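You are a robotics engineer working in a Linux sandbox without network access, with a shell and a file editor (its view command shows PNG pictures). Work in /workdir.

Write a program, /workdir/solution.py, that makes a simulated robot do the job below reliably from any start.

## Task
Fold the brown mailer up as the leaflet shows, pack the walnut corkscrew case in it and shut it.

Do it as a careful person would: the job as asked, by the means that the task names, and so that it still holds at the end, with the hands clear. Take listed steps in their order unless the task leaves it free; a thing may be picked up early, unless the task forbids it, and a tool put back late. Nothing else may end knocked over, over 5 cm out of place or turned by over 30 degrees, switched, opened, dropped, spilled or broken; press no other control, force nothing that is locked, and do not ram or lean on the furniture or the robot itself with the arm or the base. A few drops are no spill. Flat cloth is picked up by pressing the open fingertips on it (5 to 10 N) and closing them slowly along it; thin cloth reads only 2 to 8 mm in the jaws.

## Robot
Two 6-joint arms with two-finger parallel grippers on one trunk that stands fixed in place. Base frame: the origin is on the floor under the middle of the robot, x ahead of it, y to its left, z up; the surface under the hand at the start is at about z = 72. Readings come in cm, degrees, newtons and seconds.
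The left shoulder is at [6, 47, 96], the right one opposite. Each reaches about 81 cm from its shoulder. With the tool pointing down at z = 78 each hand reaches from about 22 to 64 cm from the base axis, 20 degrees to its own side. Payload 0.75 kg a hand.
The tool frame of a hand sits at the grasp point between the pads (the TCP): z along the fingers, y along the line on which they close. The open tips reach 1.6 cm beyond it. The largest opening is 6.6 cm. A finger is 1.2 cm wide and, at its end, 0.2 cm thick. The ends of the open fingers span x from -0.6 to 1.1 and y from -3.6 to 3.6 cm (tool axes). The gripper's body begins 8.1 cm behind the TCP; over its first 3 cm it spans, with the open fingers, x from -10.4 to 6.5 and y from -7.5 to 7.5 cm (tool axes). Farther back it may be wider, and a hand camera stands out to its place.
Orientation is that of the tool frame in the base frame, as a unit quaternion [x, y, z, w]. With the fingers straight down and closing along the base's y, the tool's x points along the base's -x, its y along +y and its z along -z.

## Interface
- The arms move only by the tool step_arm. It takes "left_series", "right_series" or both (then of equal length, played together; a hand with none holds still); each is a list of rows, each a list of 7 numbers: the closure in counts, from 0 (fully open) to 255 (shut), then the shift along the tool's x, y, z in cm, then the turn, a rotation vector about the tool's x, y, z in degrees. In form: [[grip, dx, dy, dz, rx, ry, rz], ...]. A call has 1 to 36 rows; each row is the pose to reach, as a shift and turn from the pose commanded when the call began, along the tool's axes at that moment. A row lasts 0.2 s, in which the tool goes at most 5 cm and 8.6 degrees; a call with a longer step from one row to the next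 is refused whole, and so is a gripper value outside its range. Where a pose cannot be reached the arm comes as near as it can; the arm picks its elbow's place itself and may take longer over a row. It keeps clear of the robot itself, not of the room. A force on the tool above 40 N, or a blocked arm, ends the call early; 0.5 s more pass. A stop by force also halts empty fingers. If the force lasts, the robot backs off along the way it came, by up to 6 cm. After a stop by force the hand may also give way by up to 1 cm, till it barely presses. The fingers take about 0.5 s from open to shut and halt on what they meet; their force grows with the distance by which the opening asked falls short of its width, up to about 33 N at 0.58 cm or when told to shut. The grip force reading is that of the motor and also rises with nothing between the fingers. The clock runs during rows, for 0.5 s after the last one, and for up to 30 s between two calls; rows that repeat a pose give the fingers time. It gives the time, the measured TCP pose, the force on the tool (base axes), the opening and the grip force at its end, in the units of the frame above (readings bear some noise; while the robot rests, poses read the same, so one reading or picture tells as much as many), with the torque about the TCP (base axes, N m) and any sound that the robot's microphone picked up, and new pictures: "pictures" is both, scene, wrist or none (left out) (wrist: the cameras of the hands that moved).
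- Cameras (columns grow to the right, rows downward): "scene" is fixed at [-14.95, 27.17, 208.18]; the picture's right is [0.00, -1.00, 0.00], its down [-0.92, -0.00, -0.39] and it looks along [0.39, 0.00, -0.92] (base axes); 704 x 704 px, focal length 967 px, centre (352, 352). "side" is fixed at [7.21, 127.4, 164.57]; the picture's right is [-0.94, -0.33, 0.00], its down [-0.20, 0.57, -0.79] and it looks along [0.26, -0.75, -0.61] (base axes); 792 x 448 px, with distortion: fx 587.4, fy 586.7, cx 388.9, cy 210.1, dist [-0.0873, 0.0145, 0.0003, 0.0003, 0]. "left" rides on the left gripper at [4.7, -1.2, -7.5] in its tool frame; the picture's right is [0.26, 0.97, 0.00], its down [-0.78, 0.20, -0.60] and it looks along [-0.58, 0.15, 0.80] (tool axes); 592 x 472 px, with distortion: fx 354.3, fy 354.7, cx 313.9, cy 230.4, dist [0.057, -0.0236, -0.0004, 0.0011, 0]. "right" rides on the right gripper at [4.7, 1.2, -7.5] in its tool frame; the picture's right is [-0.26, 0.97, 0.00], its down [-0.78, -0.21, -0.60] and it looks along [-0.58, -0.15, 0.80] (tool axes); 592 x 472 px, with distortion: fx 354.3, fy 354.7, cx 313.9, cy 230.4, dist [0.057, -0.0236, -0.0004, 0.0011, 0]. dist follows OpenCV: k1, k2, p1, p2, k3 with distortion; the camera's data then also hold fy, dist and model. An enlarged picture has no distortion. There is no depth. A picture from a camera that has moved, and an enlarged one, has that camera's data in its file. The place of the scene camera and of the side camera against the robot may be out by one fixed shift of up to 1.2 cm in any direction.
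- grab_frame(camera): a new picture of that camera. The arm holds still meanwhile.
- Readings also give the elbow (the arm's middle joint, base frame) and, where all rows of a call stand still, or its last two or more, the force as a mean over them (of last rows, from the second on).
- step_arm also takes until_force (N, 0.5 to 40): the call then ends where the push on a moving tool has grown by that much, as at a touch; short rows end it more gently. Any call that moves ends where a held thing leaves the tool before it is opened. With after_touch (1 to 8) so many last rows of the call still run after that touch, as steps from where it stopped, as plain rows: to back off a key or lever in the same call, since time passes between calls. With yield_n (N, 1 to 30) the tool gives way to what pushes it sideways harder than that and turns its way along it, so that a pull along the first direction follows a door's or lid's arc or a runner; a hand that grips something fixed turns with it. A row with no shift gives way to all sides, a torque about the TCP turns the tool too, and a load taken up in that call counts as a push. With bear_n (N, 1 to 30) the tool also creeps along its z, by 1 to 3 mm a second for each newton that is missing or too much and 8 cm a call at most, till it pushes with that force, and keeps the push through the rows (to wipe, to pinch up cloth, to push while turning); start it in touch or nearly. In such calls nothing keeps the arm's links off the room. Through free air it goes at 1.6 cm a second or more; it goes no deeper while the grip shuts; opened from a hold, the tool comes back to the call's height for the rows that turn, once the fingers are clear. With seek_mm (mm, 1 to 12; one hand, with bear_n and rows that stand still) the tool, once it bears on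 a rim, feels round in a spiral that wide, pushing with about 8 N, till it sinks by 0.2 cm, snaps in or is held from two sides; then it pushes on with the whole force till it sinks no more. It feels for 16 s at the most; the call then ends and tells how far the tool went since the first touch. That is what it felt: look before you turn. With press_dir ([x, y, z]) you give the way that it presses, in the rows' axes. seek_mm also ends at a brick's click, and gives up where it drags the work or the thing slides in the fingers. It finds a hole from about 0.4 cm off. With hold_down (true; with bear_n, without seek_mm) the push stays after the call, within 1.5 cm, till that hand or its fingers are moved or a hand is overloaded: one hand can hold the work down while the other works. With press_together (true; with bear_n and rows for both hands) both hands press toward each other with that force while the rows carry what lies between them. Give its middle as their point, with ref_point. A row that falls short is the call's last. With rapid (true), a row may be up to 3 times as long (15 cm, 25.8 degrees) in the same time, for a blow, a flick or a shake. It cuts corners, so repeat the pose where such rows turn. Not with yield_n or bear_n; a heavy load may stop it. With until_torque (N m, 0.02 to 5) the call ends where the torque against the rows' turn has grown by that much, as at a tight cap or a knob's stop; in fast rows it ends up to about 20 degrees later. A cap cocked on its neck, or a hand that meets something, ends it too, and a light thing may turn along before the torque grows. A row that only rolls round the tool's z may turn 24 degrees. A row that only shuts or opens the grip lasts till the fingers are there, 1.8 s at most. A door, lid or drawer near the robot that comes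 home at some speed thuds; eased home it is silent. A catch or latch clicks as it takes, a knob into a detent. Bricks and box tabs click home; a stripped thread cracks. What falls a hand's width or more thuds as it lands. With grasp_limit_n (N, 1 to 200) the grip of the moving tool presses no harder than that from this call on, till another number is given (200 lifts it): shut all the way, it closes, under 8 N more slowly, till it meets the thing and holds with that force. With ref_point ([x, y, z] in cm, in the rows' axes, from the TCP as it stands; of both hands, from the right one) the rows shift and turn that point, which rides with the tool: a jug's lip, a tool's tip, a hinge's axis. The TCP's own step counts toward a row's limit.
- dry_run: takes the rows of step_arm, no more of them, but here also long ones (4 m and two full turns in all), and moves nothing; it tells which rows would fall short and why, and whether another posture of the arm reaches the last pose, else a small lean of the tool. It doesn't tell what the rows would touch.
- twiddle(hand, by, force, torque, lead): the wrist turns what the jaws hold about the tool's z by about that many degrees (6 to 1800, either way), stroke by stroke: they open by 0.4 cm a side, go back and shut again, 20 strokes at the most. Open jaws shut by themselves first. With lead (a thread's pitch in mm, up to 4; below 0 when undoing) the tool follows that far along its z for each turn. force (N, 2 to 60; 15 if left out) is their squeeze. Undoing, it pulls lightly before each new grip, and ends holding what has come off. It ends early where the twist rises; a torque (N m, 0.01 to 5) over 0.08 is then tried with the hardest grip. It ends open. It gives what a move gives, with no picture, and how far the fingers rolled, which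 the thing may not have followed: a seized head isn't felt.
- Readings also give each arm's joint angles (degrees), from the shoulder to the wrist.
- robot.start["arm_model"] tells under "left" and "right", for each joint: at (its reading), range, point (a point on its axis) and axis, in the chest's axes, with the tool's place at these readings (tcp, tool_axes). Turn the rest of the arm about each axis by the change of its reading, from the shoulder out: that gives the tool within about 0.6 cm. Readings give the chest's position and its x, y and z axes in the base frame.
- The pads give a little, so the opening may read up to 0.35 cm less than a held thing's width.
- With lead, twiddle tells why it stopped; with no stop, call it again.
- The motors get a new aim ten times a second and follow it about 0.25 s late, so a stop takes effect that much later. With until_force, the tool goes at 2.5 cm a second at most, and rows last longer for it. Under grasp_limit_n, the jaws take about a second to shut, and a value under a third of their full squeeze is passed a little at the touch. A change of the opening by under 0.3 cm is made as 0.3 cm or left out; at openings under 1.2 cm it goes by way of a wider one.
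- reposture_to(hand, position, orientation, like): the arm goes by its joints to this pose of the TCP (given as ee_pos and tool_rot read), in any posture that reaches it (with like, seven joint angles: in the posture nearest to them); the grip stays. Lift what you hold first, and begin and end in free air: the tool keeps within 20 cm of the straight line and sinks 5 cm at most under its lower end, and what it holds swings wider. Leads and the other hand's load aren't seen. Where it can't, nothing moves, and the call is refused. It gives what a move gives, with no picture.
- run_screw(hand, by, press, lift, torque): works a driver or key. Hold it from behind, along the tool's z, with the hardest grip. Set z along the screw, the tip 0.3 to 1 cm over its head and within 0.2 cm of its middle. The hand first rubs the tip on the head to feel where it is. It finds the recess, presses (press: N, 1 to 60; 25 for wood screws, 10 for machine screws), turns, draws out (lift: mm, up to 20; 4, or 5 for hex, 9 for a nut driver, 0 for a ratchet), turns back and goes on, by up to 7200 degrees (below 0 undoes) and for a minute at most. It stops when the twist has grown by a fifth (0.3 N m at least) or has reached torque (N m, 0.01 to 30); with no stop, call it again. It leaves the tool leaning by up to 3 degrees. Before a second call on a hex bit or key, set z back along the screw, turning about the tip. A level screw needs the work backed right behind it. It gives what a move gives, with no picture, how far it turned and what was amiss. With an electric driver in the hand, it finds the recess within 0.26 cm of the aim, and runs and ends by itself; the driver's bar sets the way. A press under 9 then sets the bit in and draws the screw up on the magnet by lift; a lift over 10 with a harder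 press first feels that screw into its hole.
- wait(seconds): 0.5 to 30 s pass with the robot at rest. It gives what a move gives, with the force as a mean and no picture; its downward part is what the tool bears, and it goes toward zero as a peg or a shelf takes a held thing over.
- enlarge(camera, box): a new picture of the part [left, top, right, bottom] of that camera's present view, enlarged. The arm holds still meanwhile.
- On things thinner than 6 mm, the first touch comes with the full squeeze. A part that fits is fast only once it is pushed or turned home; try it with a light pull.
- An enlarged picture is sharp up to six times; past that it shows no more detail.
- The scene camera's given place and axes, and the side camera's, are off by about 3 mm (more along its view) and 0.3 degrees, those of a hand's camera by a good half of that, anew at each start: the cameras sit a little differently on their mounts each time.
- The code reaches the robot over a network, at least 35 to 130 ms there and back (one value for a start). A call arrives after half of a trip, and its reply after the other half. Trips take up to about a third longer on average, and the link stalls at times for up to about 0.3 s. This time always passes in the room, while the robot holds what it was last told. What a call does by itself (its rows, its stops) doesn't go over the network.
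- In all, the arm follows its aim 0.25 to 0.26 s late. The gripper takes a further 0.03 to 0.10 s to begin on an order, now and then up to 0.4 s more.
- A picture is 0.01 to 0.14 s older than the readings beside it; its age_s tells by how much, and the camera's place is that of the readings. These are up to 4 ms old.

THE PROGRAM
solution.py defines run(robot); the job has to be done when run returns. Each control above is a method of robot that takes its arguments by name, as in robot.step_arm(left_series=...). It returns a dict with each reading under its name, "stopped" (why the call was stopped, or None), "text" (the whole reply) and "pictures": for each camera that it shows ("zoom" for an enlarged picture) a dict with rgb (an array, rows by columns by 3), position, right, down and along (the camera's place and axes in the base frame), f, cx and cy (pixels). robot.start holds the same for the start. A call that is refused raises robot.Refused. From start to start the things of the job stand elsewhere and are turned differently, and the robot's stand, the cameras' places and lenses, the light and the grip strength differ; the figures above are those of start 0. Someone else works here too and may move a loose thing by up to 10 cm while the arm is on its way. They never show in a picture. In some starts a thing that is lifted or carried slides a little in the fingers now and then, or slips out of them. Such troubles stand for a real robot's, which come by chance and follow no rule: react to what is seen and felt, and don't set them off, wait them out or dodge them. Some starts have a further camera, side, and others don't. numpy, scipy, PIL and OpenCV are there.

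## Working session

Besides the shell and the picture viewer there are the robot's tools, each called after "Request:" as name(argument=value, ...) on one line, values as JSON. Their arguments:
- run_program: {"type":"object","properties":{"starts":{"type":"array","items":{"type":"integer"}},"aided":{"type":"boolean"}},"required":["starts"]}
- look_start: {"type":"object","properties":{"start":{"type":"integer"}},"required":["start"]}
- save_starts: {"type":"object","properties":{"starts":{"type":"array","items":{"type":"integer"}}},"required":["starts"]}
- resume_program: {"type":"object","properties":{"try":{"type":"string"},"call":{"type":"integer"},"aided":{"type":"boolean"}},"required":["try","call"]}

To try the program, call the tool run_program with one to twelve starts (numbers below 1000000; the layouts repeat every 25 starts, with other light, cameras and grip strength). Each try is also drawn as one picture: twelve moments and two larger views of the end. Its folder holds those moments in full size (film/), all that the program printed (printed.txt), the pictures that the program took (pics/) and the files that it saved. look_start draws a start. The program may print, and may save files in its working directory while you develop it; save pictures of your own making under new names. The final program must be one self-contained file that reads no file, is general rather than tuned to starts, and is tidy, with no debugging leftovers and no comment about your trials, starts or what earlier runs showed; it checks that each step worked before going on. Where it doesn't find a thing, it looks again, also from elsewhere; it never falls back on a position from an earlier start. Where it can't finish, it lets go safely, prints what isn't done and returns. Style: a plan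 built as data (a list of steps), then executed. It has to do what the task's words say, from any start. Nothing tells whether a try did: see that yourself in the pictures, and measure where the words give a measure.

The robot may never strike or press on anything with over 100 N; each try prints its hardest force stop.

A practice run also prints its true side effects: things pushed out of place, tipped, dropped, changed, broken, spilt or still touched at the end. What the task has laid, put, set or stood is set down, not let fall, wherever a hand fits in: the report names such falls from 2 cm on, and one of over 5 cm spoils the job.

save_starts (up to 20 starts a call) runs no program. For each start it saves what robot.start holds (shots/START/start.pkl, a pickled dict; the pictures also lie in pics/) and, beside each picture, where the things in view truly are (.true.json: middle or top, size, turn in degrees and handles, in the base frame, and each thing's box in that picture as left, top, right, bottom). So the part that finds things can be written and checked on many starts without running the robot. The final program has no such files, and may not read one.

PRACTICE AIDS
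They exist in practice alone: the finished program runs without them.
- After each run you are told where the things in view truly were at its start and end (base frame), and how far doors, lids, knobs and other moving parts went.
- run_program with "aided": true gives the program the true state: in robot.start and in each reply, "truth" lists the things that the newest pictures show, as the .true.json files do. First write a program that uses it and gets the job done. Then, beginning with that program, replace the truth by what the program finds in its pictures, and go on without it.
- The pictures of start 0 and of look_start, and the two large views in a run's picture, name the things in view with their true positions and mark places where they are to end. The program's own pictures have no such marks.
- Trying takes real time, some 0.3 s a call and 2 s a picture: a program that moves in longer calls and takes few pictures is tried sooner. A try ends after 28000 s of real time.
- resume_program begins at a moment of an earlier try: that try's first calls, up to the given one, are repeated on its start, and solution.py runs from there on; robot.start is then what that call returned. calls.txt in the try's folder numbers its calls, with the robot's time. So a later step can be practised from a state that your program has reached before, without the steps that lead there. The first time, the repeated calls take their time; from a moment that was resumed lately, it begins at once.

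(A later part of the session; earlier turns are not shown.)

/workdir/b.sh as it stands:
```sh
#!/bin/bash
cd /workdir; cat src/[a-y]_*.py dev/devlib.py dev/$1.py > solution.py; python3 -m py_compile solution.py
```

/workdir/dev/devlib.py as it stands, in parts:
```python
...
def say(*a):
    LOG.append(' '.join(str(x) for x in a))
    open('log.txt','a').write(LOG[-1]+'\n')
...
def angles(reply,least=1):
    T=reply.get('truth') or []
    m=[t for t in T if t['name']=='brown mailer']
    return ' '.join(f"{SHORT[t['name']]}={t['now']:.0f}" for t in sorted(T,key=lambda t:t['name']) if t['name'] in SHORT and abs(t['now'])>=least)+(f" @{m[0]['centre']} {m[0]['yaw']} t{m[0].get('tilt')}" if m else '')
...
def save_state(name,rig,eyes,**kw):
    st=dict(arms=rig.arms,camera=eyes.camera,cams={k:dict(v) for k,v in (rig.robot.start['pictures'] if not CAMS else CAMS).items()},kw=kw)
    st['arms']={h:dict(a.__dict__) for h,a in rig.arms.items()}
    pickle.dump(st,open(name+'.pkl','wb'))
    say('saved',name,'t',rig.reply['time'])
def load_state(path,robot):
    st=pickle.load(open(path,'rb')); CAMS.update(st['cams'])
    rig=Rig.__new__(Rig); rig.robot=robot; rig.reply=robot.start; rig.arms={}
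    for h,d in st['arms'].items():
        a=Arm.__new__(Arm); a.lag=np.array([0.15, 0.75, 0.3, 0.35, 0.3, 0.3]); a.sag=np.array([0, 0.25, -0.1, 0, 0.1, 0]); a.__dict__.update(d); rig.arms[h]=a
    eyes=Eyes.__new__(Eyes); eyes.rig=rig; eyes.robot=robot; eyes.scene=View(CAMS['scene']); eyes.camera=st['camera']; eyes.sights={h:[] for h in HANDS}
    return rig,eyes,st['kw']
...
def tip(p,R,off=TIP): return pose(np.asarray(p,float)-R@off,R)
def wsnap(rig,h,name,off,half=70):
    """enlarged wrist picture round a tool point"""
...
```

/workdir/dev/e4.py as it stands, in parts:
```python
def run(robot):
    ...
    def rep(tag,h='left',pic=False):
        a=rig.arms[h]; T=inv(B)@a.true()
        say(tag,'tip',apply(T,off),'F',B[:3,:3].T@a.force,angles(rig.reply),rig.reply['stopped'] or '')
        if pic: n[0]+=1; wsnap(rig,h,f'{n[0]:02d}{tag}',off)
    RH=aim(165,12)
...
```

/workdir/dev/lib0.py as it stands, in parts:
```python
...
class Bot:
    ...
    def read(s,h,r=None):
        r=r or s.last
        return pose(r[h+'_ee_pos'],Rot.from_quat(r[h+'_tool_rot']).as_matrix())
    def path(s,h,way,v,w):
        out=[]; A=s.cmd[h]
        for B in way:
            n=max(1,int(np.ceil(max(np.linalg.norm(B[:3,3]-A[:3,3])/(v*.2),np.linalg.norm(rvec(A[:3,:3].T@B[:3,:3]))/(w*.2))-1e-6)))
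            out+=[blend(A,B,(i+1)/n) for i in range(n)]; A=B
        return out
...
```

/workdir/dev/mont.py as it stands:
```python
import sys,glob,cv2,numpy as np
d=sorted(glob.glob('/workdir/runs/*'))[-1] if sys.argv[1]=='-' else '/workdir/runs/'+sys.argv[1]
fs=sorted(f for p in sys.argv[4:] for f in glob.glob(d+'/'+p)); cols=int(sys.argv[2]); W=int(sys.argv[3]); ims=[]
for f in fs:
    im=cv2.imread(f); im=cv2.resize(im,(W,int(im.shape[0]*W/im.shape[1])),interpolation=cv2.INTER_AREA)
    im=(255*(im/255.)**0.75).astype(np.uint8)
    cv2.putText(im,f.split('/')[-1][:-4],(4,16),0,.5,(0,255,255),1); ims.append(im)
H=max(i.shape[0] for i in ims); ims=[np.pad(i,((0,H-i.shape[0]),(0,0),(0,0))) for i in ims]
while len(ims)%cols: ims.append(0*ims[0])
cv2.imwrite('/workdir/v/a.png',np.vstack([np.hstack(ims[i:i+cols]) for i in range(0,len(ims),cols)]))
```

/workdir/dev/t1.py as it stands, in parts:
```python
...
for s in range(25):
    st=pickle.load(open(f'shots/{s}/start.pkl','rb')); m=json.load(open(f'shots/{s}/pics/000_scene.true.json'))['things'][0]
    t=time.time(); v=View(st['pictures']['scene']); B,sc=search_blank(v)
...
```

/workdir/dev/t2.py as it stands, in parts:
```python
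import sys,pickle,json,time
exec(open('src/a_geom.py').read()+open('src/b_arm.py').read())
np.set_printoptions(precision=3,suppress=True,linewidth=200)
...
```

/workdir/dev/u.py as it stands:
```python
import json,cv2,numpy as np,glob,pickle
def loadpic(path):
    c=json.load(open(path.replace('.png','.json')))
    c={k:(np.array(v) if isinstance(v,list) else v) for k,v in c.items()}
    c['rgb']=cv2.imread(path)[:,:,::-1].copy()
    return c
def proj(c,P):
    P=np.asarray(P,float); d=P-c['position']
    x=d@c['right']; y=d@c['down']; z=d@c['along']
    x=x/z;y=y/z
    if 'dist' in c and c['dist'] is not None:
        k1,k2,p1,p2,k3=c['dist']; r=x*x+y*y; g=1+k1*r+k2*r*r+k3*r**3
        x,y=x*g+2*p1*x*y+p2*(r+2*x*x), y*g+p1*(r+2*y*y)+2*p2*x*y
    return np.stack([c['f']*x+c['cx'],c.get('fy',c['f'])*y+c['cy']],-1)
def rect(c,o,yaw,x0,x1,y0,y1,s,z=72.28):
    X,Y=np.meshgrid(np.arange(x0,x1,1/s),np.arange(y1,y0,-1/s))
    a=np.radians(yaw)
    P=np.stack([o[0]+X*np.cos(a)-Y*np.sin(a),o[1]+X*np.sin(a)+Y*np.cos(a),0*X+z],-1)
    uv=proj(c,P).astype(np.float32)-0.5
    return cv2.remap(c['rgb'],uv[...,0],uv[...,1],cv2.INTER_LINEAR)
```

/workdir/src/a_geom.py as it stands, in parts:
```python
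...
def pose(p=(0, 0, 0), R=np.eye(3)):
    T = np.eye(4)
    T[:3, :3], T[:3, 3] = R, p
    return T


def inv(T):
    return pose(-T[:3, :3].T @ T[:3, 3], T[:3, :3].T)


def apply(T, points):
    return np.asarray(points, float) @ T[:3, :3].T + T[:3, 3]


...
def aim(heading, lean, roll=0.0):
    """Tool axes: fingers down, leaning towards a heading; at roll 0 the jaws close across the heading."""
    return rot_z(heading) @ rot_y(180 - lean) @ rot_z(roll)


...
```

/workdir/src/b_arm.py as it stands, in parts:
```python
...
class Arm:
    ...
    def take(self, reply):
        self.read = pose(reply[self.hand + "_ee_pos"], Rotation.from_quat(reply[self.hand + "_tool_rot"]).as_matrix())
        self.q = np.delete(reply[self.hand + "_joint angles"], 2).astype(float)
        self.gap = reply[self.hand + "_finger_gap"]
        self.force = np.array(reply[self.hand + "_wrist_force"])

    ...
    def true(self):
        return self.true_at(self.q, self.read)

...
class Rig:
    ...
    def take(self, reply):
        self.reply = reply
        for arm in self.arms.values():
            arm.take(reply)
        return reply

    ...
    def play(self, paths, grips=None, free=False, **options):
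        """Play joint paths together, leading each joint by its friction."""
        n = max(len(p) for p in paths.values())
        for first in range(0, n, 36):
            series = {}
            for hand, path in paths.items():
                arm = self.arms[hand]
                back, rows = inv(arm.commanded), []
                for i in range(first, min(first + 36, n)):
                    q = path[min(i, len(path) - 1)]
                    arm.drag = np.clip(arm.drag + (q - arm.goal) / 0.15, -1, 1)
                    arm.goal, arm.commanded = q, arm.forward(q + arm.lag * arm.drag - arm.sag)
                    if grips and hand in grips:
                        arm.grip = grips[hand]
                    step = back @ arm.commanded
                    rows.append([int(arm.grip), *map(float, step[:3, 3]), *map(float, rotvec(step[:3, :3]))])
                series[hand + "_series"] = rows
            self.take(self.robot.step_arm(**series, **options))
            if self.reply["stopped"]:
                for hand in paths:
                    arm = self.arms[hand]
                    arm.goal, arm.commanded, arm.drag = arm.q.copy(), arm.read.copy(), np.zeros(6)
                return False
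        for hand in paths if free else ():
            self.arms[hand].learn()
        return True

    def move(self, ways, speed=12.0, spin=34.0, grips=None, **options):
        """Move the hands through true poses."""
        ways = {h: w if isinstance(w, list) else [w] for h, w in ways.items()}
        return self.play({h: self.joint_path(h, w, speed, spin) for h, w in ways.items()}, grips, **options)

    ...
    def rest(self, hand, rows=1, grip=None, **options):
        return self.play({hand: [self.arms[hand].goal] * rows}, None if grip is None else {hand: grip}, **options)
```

View /workdir/start0/pics/000_scene.png

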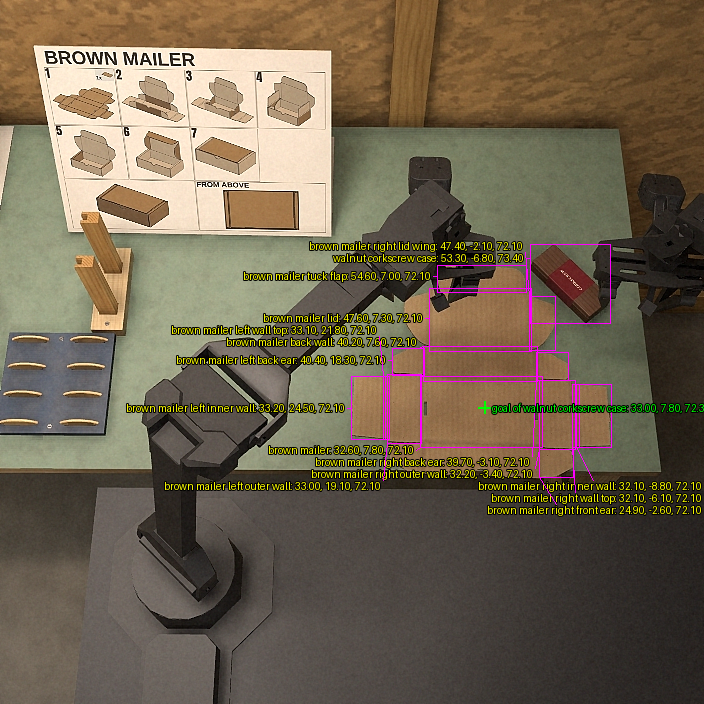

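View /workdir/start0/pics/000_side.png

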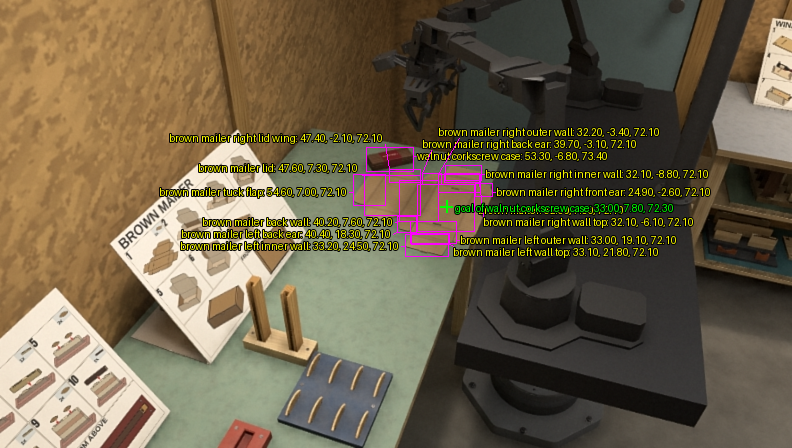

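```bash
cd /workdir; cat dev/e5.py; ls runs/012_start0 runs/012_start0/*/ | head -80; cat runs/012_start0/log.txt; python3 -c "
import json
d=json.load(open('shots/0/pics/000_scene.true.json')) if __import__('os').path.exists('shots/0/pics/000_scene.true.json') else None
print(d)
"; ls shots/0 shots/0/*
```

```text
def run(robot):
    rig,eyes,kw=load_state('/workdir/runs/007_start0/s1.pkl',robot); B=kw['B']
    def rep(tag,h):
        a=rig.arms[h]; q=a.solve(a.true(),a.q); qc=a.solve(a.true_at(a.goal,None)@inv(a.forward(a.goal))@a.commanded,a.q)
        say(tag,'tip',apply(a.true(),TIP)-P,'F',a.force,'q-goal',q-a.goal,rig.reply['stopped'] or '')
    for h,P,R in (('left',np.array([44,33,72.]),aim(-40,0)),('right',np.array([42,-12.5,72.]),aim(50,0))):
        rig.move({h:[tip(P+[0,0,12],R)]}); rig.move({h:[tip(P+[0,0,1.5],R)]}); rep('start',h)
        for z in (1.2,.9,.7,.5,.3,.1,-.1,-.3,-.5):
            rig.move({h:[tip(P+[0,0,z],R)]},speed=2); rep(f'z{z}',h)
            if rig.arms[h].force[2]>22: break
        rig.take(robot.wait(seconds=2)); rep('wait',h)
        for z in (-.1,.1,.3,.5,.7,1,1.5):
            rig.move({h:[tip(P+[0,0,z],R)]},speed=2); rep(f'z{z}',h)
        rig.take(robot.wait(seconds=2)); rep('wait',h)
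        for d in ((.2,0),(.4,0),(1,0),(1,.2),(1,.4),(1,1),(.8,1),(0,1),(0,0)):
            rig.move({h:[tip(P+[*d,1.5],R)]},speed=2); rep(f'xy{d}',h)
runs/012_start0:
01down_w.png
02push_w.png
03push_w.png
04lift10_w.png
05lift20_w.png
06lift30_w.png
07down_w.png
08push_w.png
09push_w.png
10lift10_w.png
11lift20_w.png
12lift30_w.png
calls.txt
film
film.png
log.txt
pics
printed.txt
s2.pkl
solution.py

runs/012_start0/film/:
00_39s.png
01_39s.png
02_44s.png
03_44s.png
04_50s.png
05_50s.png
06_56s.png
07_56s.png
08_61s.png
09_61s.png
10_66s.png
11_66s.png

runs/012_start0/pics/:
041_scene.json
041_scene.png
044_zoom.json
044_zoom.png
046_zoom.json
046_zoom.png
049_zoom.json
049_zoom.png
051_zoom.json
051_zoom.png
053_zoom.json
053_zoom.png
055_zoom.json
055_zoom.png
060_zoom.json
060_zoom.png
062_zoom.json
062_zoom.png
064_zoom.json
064_zoom.png
066_zoom.json
066_zoom.png
069_zoom.json
069_zoom.png
071_zoom.json
071_zoom.png
hold tip [5.12 0.27 0.35] F [12.6  -6.99 14.  ]  @[32.7, 8.1, 72.1] -92.0 t0 
over tip [-13.88   6.98   0.51] F [-2.36 -5.9   6.  ]  @[32.8, 8.1, 72.1] -92.0 t0 
down tip [-13.87   7.09   0.09] F [-3.83 -9.06 11.  ]  @[32.8, 8.1, 72.1] -92.0 t0 
push tip [-13.7    7.34   0.08] F [-11.99 -10.3   14.1 ]  @[32.8, 8.1, 72.1] -92.0 t0 
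push tip [-13.09   7.5    0.3 ] F [-3.73  0.75 -8.3 ]  @[32.8, 8.2, 72.1] -92.0 t0 
lift10 tip [-13.07   7.58   0.55] F [ -1.79   4.63 -10.  ] lbe=3 @[32.9, 8.2, 72.1] -93.0 t0 
lift20 tip [-12.92   7.55   1.27] F [ 0.59  5.23 -9.7 ]  @[32.9, 8.2, 72.1] -93.0 t0 
lift30 tip [-11.88   6.89   1.8 ] F [ 1.61  4.77 -8.4 ]  @[32.9, 8.2, 72.1] -93.0 t0 
off tip [-13.59   7.19   3.02] F [ 3.16  8.34 -8.9 ]  @[32.9, 8.2, 72.1] -93.0 t0 
over tip [-19.36   2.36   0.73] F [-0.94 -6.24  5.6 ]  @[32.9, 8.2, 72.1] -93.0 t0 
down tip [-19.48   2.53   0.09] F [-2.37 -8.   12.8 ]  @[32.9, 8.2, 72.1] -93.0 t0 
push tip [-18.88   2.94   0.14] F [-7.22 -4.5   4.2 ]  @[32.9, 8.2, 72.1] -93.0 t0 
push tip [-18.88   3.3    0.33] F [-6.99  4.52 -8.8 ]  @[32.9, 8.2, 72.1] -93.0 t0 
lift10 tip [-18.68   3.31   1.77] F [-3.31  7.37 -9.  ] li=5 lo=4 lt=5 @[32.9, 8.2, 72.1] -93.0 t0 
lift20 tip [-18.18   3.26   3.34] F [-4.13  8.04 -8.1 ] li=10 lo=8 lt=11 @[32.9, 8.2, 72.1] -93.0 t0 
lift30 tip [-16.64   2.49   4.73] F [ 2.14  3.89 -8.  ]  @[32.9, 8.2, 72.1] -92.0 t0 
off tip [-18.67   2.6    5.76] F [ 1.91  7.08 -8.9 ]  @[32.9, 8.2, 72.1] -92.0 t0 
saved s2 t 66.2
{'time_s': 0.0, 'things': [{'name': 'brown mailer', 'centre': [32.6, 7.8, 72.1], 'size': [17.6, 10.3, 0.3], 'yaw': -92.0, 'tilt': 0, 'foot_top_z': [72.0, 72.3], 'box': [420, 376, 542, 447]}, {'name': 'walnut corkscrew case', 'centre': [53.3, -6.8, 73.4], 'size': [12.5, 4.8, 2.8], 'yaw': 40.0, 'tilt': 0, 'foot_top_z': [72.0, 74.8], 'box': [530, 244, 610, 323]}, {'name': 'brown mailer inside', 'top': [33.0, 7.8, 72.3], 'size': [13.2, 7.6], 'yaw': -92.0}, {'name': 'brown mailer right back ear', 'centre': [39.7, -3.1, 72.1], 'handles': [[39.2, -4.8, 72.1]], 'moves': 'turns', 'axis': [-1.0, 0.04, 0.0], 'pivot': [40.0, -0.9, 72.1], 'now': 0.0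, 'shut_open': [90.0, 0.0], 'box': [536, 352, 568, 380]}, {'name': 'brown mailer right inner wall', 'centre': [32.1, -8.8, 72.1], 'handles': [[32.0, -10.4, 72.1]], 'moves': 'turns', 'axis': [-1.0, 0.04, 0.0], 'pivot': [32.1, -6.5, 72.1], 'now': 0.0, 'shut_open': [90.0, 0.0], 'box': [576, 384, 611, 447]}, {'name': 'brown mailer right wall top', 'centre': [32.1, -6.1, 72.1], 'moves': 'turns', 'axis': [-1.0, 0.04, 0.0], 'pivot': [32.2, -5.8, 72.1], 'now': 0.0, 'shut_open': [90.0, 0.0], 'box': [572, 384, 579, 447]}, {'name': 'brown mailer right outer wall', 'centre': [32.2, -3.4, 72.1], 'moves': 'turns', 'axis': [-1.0, 0.04, 0.0], 'pivot': [32.3, -1.0, 72.1], 'now': -0.0, 'shut_open': [90.0, 0.0], 'box': [539, 380, 575, 449]}, {'name': 'brown mailer right lid wing', 'centre': [47.4, -2.1, 72.1], 'handles': [[48.4, -3.5, 72.1]], 'moves': 'turns', 'axis': [-1.0, 0.04, 0.0], 'pivot': [47.1, -0.4, 72.1], 'now': 0.0, 'shut_open': [90.0, 0.0], 'box': [529, 296, 555, 350]}, {'name': 'brown mailer right front ear', 'centre': [24.9, -2.6, 72.1], 'handles': [[25.2, -4.3, 72.1]], 'moves': 'turns', 'axis': [-1.0, 0.04, 0.0], 'pivot': [24.7, -0.4, 72.1], 'now': -0.0, 'shut_open': [90.0, 0.0], 'box': [539, 449, 573, 477]}, {'name': 'brown mailer back wall', 'centre': [40.2, 7.6, 72.1], 'moves': 'turns', 'axis': [-0.04, -1.0, 0.0], 'pivot': [37.8, 7.7, 72.1], 'now': -0.0, 'shut_open': [90.0, 0.0], 'box': [423, 346, 537, 381]}, {'name': 'brown mailer lid', 'centre': [47.6, 7.3, 72.1], 'moves': 'turns', 'axis': [-0.04, -1.0, 0.0], 'pivot': [42.6, 7.5, 72.1], 'now': -0.0, 'shut_open': [90.0, 0.0], 'box': [429, 288, 531, 351]}, {'name': 'brown mailer left back ear', 'centre': [40.4, 18.3, 72.1], 'handles': [[40.1, 20.0, 72.1]], 'moves': 'turns', 'axis': [1.0, -0.04, 0.0], 'pivot': [40.6, 16.1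, 72.1], 'now': 0.0, 'shut_open': [90.0, 0.0], 'box': [392, 348, 424, 375]}, {'name': 'brown mailer left outer wall', 'centre': [33.0, 19.1, 72.1], 'moves': 'turns', 'axis': [1.0, -0.04, 0.0], 'pivot': [33.0, 16.7, 72.1], 'now': -0.0, 'shut_open': [90.0, 0.0], 'box': [387, 374, 421, 443]}, {'name': 'brown mailer left wall top', 'centre': [33.1, 21.8, 72.1], 'moves': 'turns', 'axis': [1.0, -0.04, 0.0], 'pivot': [33.1, 21.5, 72.1], 'now': -0.0, 'shut_open': [90.0, 0.0], 'box': [383, 376, 389, 439]}, {'name': 'brown mailer left inner wall', 'centre': [33.2, 24.5, 72.1], 'handles': [[33.3, 26.1, 72.1]], 'moves': 'turns', 'axis': [1.0, -0.04, 0.0], 'pivot': [33.2, 22.1, 72.1], 'now': 0.0, 'shut_open': [90.0, 0.0], 'box': [351, 376, 385, 439]}, {'name': 'brown mailer tuck flap', 'centre': [54.6, 7.0, 72.1], 'handles': [[55.9, 7.0, 72.1]], 'moves': 'turns', 'axis': [-0.04, -1.0, 0.0], 'pivot': [52.5, 7.1, 72.1], 'now': 0.0, 'shut_open': [90.0, 0.0], 'box': [437, 265, 526, 292]}]}
shots/0/start.pkl

shots/0:
pics
start.pkl

shots/0/pics:
000_left.json
000_left.png
000_left.true.json
000_right.json
000_right.png
000_right.true.json
000_scene.json
000_scene.png
000_scene.true.json
000_side.json
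000_side.png
000_side.true.json
```

```bash
cd /workdir; python3 - <<'E'
import re
s=open('src/b_arm.py').read()
s=s.replace("""                    if grips and hand in grips:
                        arm.grip = grips[hand]
""","""                    if grips and hand in grips:
                        ramp = np.atleast_1d(grips[hand])
                        arm.grip = np.interp((i + 1) / n, np.linspace(0, 1, len(ramp)), ramp)
""")
open('src/b_arm.py','w').write(s)
E
cat > dev/e6.py <<'E'
def cnt(gap): return 255*(1-gap/6.6)
def run(robot):
    rig,eyes,kw=load_state('/workdir/runs/007_start0/s1.pkl',robot); B=kw['B']
    rig.arms['left'].shift[2]-=.27; rig.arms['right'].shift[2]-=.19
    n=[0]
    def rep(tag,h='left',pic=False):
        a=rig.arms[h]; T=inv(B)@a.true(); off=np.array([.25,a.gap/2,1.6])
        say(tag,'tip',apply(T,off),'gap',a.gap,'F',B[:3,:3].T@a.force,angles(rig.reply),rig.reply['stopped'] or '')
        if pic: n[0]+=1; wsnap(rig,h,f'{n[0]:02d}{tag}',off,half=110)
    RH=aim(165,12)
    rig.move({'right':[B@tip([5.5,0,3],RH)],'left':[B@tip([-18,2.5,4],aim(0,10,-90))]},grips={'right':0,'left':0},free=True)
    rig.move({'right':[B@tip([5.5,0,.8],RH)]},speed=5,free=True); p0=rig.arms['right'].true()[:3,3]
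    rig.move({'right':[B@tip([5.5,0,-.5],RH)]},speed=3,pictures='scene'); rep('hold','right')
    B=pose((rig.arms['right'].true()[:3,3]-p0)*[1,1,0])@B
    off=np.array([.25,3.3,1.6]); R=aim(0,10,-90)
    hx,ex,y=-14.0,-18.97,2.5; L=hx-ex
    def at(x,z): return B@tip([x,y,z],R,off)
    def arc(r,a): return at(hx-r*cos(radians(a)),r*sin(radians(a)))
    rig.move({'left':[at(ex-.5,4),at(ex-.5,.6)]},free=True); rep('over')
    rig.move({'left':[at(ex-.5,-.25)]},speed=3); rep('down',pic=True)
    rig.rest('left',4,grip=[0,cnt(4.6)]); rep('close',pic=True)
    off=np.array([.25,2.8,1.6])
    for a in (10,20,35,50,65,80):
        rig.move({'left':[arc(L-.3,a-5),arc(L-.3,a)]},speed=3); rep(f'lift{a}',pic=a in (10,35,65))
    rig.move({'left':[arc(L+2.5,80)]},speed=3); rep('off',pic=True)
    rig.take(robot.wait(seconds=5)); rep('wait')
    save_state('s2',rig,eyes,B=B)
E
./b.sh e6
```

```text
(no output)
```

Request:
resume_program(try="007_start0", call=30, aided=true)

```text
start 0: the program ran to its end; ended at 63 s after 20 calls; force stops 0; side effects: mailer is still touched; picture: runs/013_start0/film.png
truly, at the start (base frame, cm): brown mailer middle [32.6, 7.8, 72.1], turned -92.0 degrees; walnut corkscrew case middle [53.3, -6.8, 73.4], turned 40.0 degrees; brown mailer inside top [33.0, 7.8, 72.3], turned -92.0 degrees; brown mailer right back ear middle [39.7, -3.1, 72.1], turned to 0.0 degrees (shut 90.0, open 0.0); brown mailer right inner wall middle [32.1, -8.8, 72.1], turned to 0.0 degrees (shut 90.0, open 0.0); brown mailer right wall top middle [32.1, -6.1, 72.1], turned to 0.0 degrees (shut 90.0, open 0.0); brown mailer right outer wall middle [32.2, -3.4, 72.1], turned to -0.0 degrees (shut 90.0, open 0.0); brown mailer right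 lid wing middle [47.4, -2.1, 72.1], turned to 0.0 degrees (shut 90.0, open 0.0); brown mailer right front ear middle [24.9, -2.6, 72.1], turned to -0.0 degrees (shut 90.0, open 0.0); brown mailer back wall middle [40.2, 7.6, 72.1], turned to -0.0 degrees (shut 90.0, open 0.0); brown mailer lid middle [47.6, 7.3, 72.1], turned to -0.0 degrees (shut 90.0, open 0.0); brown mailer left back ear middle [40.4, 18.3, 72.1], turned to 0.0 degrees (shut 90.0, open 0.0); brown mailer left outer wall middle [33.0, 19.1, 72.1], turned to -0.0 degrees (shut 90.0, open 0.0); brown mailer left wall top middle [33.1, 21.8, 72.1], turned to -0.0 degrees (shut 90.0, open 0.0); brown mailer left inner wall middle [33.2, 24.5, 72.1], turned to 0.0 degrees (shut 90.0, open 0.0); brown mailer tuck flap middle [54.6, 7.0, 72.1], turned to 0.0 degrees (shut 90.0, open 0.0)
truly, at the end (base frame, cm): brown mailer middle [32.9, 8.2, 72.1], turned -93.0 degrees; walnut corkscrew case middle [53.3, -6.8, 73.4], turned 40.0 degrees; brown mailer inside top [33.3, 8.2, 72.3], turned -93.0 degrees; brown mailer right outer wall middle [32.4, -3.0, 72.1], turned to 0.0 degrees (shut 90.0, open 0.0); brown mailer right wall top middle [32.3, -5.8, 72.2], turned to -0.0 degrees (shut 90.0, open 0.0); brown mailer left inner wall middle [33.6, 24.3, 73.8], turned to 20.3 degrees (shut 90.0, open 0.0); brown mailer right back ear middle [39.8, -2.8, 72.2], turned to 0.0 degrees (shut 90.0, open 0.0); brown mailer right front ear middle [25.0, -2.1, 72.2], turned to 0.0 degrees (shut 90.0, open 0.0); brown mailer front wall middle [25.4, 8.6, 72.2], turned to 0.0 degrees (shut 90.0, open 0.0); brown mailer back wall middle [40.5, 7.9, 72.2], turned to 0.0 degrees (shut 90.0, open 0.0); brown mailer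 left wall top middle [33.5, 22.2, 72.3], turned to 17.8 degrees (shut 90.0, open 0.0); brown mailer left outer wall middle [33.4, 19.5, 72.1], turned to -0.0 degrees (shut 90.0, open 0.0); brown mailer left back ear middle [40.8, 18.6, 72.2], turned to 0.0 degrees (shut 90.0, open 0.0); brown mailer right inner wall middle [32.2, -8.4, 72.2], turned to -0.0 degrees (shut 90.0, open 0.0); brown mailer left front ear middle [26.0, 19.2, 72.2], turned to -0.0 degrees (shut 90.0, open 0.0); brown mailer right lid wing middle [47.5, -1.8, 72.2], turned to 0.0 degrees (shut 90.0, open 0.0)
truly, parts that move: brown mailer right back ear turns from 90 (shut) to 0 (open) degrees: 0 at the start, 0 to 0 on the way, 0 at the end; brown mailer right inner wall turns from 90 (shut) to 0 (open) degrees: 0 at the start, 0 to 0 on the way, -0 at the end; brown mailer right wall top turns from 90 (shut) to 0 (open) degrees: 0 at the start, 0 to 0 on the way, -0 at the end; brown mailer right outer wall turns from 90 (shut) to 0 (open) degrees: -0 at the start, -0 to -0 on the way, 0 at the end; brown mailer right lid wing turns from 90 (shut) to 0 (open) degrees: 0 at the start, 0 to 0 on the way, 0 at the end; brown mailer right front ear turns from 90 (shut) to 0 (open) degrees: -0 at the start, -0 to -0 on the way, 0 at the end; brown mailer back wall turns from 90 (shut) to 0 (open) degrees: -0 at the start, -0 to -0 on the way, 0 at the end; brown mailer lid turns from 90 (shut) to 0 (open) degrees: -0 at the start, -0 to -0 on the way, -0 at the end
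```

```bash
cd /workdir; cat $(ls -d runs/* | tail -1)/log.txt; python3 dev/mont.py - 3 400 '*_w.png'
```

```text
hold tip [ 4.24 -2.88  0.34] gap 6.59 F [10.65 -5.87 14.8 ]  @[32.8, 8.1, 72.1] -92.0 t0 
over tip [-19.47   2.49   0.65] gap 6.59 F [-3.98 -5.37  5.3 ]  @[32.8, 8.1, 72.1] -92.0 t0 
down tip [-19.29   2.69   0.02] gap 6.59 F [-3.07 -3.23 15.4 ]  @[32.8, 8.1, 72.1] -92.0 t0 
close tip [-18.84   2.8    0.02] gap 4.7 F [-4.57 -3.19 12.3 ]  @[32.8, 8.2, 72.1] -92.0 t0 
lift10 tip [-18.79   2.66   0.86] gap 4.67 F [-4.14  0.93 -8.8 ] li=1 lo=3 lt=2 @[32.8, 8.2, 72.1] -92.0 t0 
lift20 tip [-18.67   2.68   1.63] gap 4.7 F [-4.02  0.34 -8.2 ] li=3 lo=6 lt=4 @[32.8, 8.2, 72.1] -92.0 t0 
lift35 tip [-18.43   2.67   2.57] gap 4.74 F [-6.27 -0.96 -7.6 ] li=8 lo=7 lt=8 @[32.8, 8.2, 72.1] -92.0 t0 
lift50 tip [-17.9    2.79   3.52] gap 4.74 F [-7.48 -0.71 -6.  ] li=14 lo=6 lt=15 @[32.8, 8.2, 72.1] -92.0 t0 
lift65 tip [-16.46   2.83   4.46] gap 4.74 F [-6.78 -2.98 -0.4 ] li=16 lt=43 @[32.9, 8.2, 72.1] -92.0 t0 
lift80 tip [-15.04   2.88   4.97] gap 4.7 F [-9.94 -9.02 12.8 ] li=46 lt=34 @[32.9, 8.2, 72.1] -93.0 t0 
off tip [-14.71   2.66   7.52] gap 4.64 F [ 3.32  4.54 -8.  ] li=20 lt=18 @[32.9, 8.2, 72.1] -93.0 t0 
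wait tip [-14.7    2.68   7.65] gap 4.64 F [ 3.73  4.26 -6.2 ] li=20 lt=18 @[32.9, 8.2, 72.1] -93.0 t0 
saved s2 t 62.9
```

View /workdir/v/a.png

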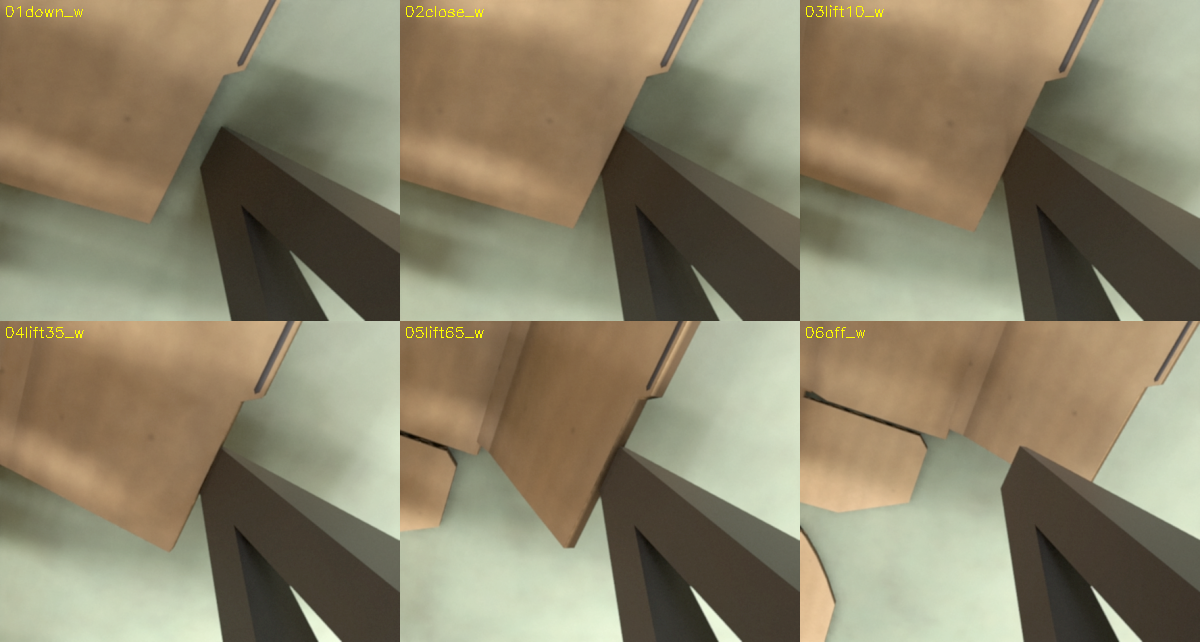

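```bash
cd /workdir; cat > dev/t3.py <<'E'
import sys; sys.path.insert(0,'dev')
from u import *
ims=[]
for s in range(25):
    c=loadpic(f'shots/{s}/pics/000_scene.png'); T=json.load(open(f'shots/{s}/pics/000_scene.true.json'))['things']
    im=rect(c,(0,0),-90,-60,35,10,80,3.2,72.0)
    im=(255*(im/255.)**0.75).astype(np.uint8).copy()
    def P(x,y): return (int((-y+60)*3.2),int((80-x)*3.2))
    cv2.line(im,P(10,0),P(80,0),(255,255,0),1); cv2.line(im,P(35,60),P(35,-35),(255,255,0),1)
    cv2.putText(im,str(s),(4,16),0,.6,(255,255,0),2); ims.append(im[:,:,::-1])
cv2.imwrite('v/a.png',np.vstack([np.hstack(ims[i:i+5]) for i in range(0,25,5)]))
E
python3 dev/t3.py
```

```text
(no output)
```

View /workdir/v/a.png

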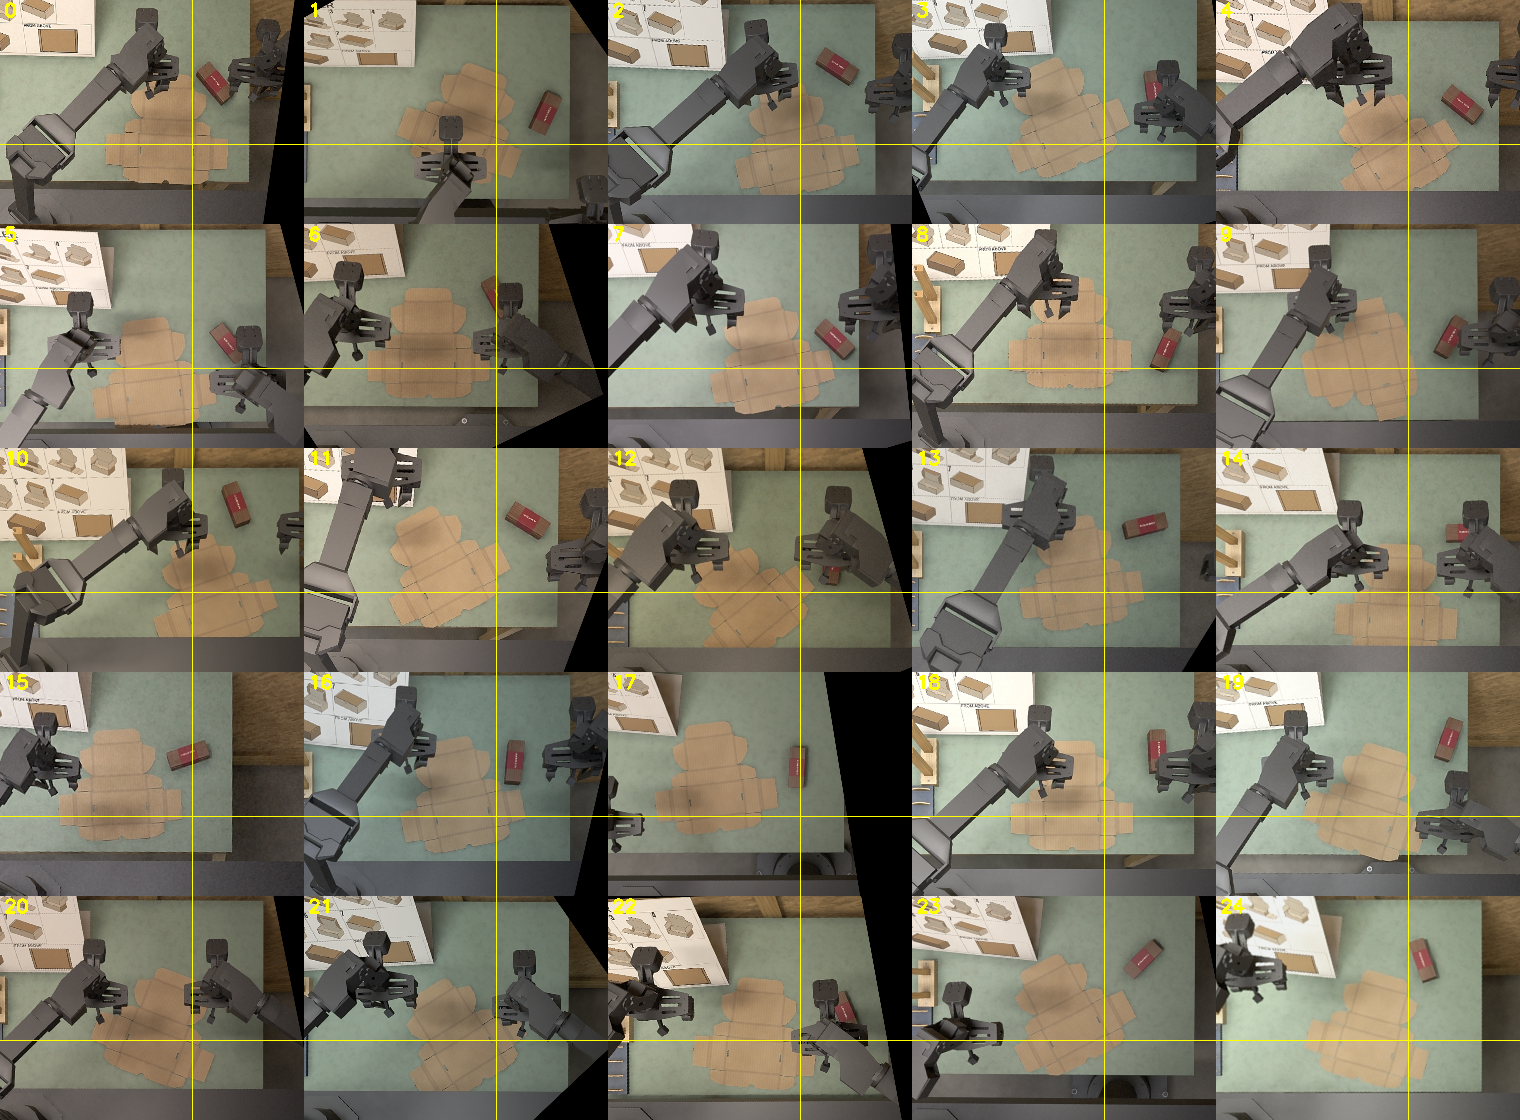

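```bash
cd /workdir; python3 - <<'E'
import json,os
for s in range(25):
    T=json.load(open(f'shots/{s}/pics/000_scene.true.json'))['things']; c=json.load(open(f'shots/{s}/pics/000_scene.json'))
    m=[t for t in T if t['name']=='brown mailer']; k=[t for t in T if 'case' in t['name']]
    print(s,'side' if os.path.exists(f'shots/{s}/pics/000_side.png') else '-',[round(v) for v in c['position']],round(c['f']),(m[0]['centre'][:2],m[0]['yaw']) if m else None,(k[0]['centre'][:2],k[0]['yaw']) if k else None)
E
python3 - <<'E'
import pickle
s=pickle.load(open('/workdir/shots/0/start.pkl','rb')); print(s['arm_model']['left']['range'])
import cv2,numpy as np
a=cv2.imread('/workdir/shots/0/pics/000_side.png')[40:190,350:560]; b=cv2.imread('/workdir/shots/1/pics/000_scene.png')
print(b.shape)
E
```

```text
0 side [-15, 27, 208] 967 ([32.6, 7.8], -92.0) ([53.3, -6.8], 40.0)
1 side [58, 27, 179] 691 ([35.9, 11.2], -110.0) ([45.2, -14.8], 155.0)
2 side [8, 12, 177] 642 ([29.2, 1.5], -78.0) ([58.2, -10.7], 57.0)
3 side [3, 1, 207] 967 ([37.5, 12.0], -67.0) ([50.6, -14.5], -172.0)
4 side [-5, 3, 175] 701 ([29.2, 2.7], -59.0) ([46.6, -16.3], 52.0)
5 side [42, 9, 180] 599 ([26.6, 11.9], -83.0) ([42.8, -10.9], 38.0)
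6 side [19, 10, 174] 778 ([36.1, 21.1], -90.0) ([56.8, -0.1], -151.0)
7 side [2, 7, 177] 765 ([32.7, 9.1], -78.0) ([43.7, -10.1], -134.0)
8 side [-13, 21, 204] 875 ([38.2, 11.8], -90.0) ([39.7, -17.5], -24.0)
9 side [15, 28, 178] 588 ([37.6, 7.9], 12.0) ([44.0, -13.7], -29.0)
10 side [-13, 10, 202] 871 ([28.2, -6.7], -71.0) ([61.0, -13.0], -160.0)
11 side [5, 32, 175] 680 ([36.6, 15.6], -62.0) ([55.6, -7.8], -121.0)
12 side [12, 9, 175] 764 ([28.3, 13.0], -50.0) ([43.9, -9.5], 173.0)
13 side [12, 37, 177] 640 ([34.7, 7.7], -81.0) ([55.5, -11.3], 104.0)
14 side [11, -7, 180] 673 ([26.0, 4.4], -92.0) ([53.1, -17.3], 91.0)
15 side [-19, -5, 227] 668 ([37.2, 21.7], -87.0) ([52.7, 0.7], -71.0)
16 side [-15, 29, 204] 908 ([34.7, 10.4], -79.0) ([50.5, -5.2], 175.0)
17 side [49, -2, 204] 915 ([40.1, 27.0], -83.0) ([50.1, 1.7], 177.0)
18 side [8, 18, 177] 667 ([34.6, 10.1], -90.0) ([54.7, -15.9], -177.0)
19 side [19, 16, 179] 520 ([33.7, 14.2], -107.0) ([58.9, -11.6], 161.0)
20 side [-5, 6, 211] 967 ([32.7, 11.6], -111.0) ([49.4, -10.0], -103.0)
21 side [3, -19, 204] 967 ([30.7, 8.2], -58.0) ([46.4, -10.3], -119.0)
22 side [32, -9, 174] 686 ([30.2, 14.0], -95.0) ([43.4, -14.2], 23.0)
23 side [52, -14, 201] 841 ([36.8, 9.0], -62.0) ([59.2, -11.9], 135.0)
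24 side [14, -16, 200] 518 ([31.6, 12.9], -105.0) ([58.9, -4.7], 19.0)
[[-175.0, 175.0], [-104.0, 70.0], [0.0, 0.0], [2.0, 178.0], [-175.0, 175.0], [-105.0, 126.0], [-175.0, 175.0]]
(704, 704, 3)
```

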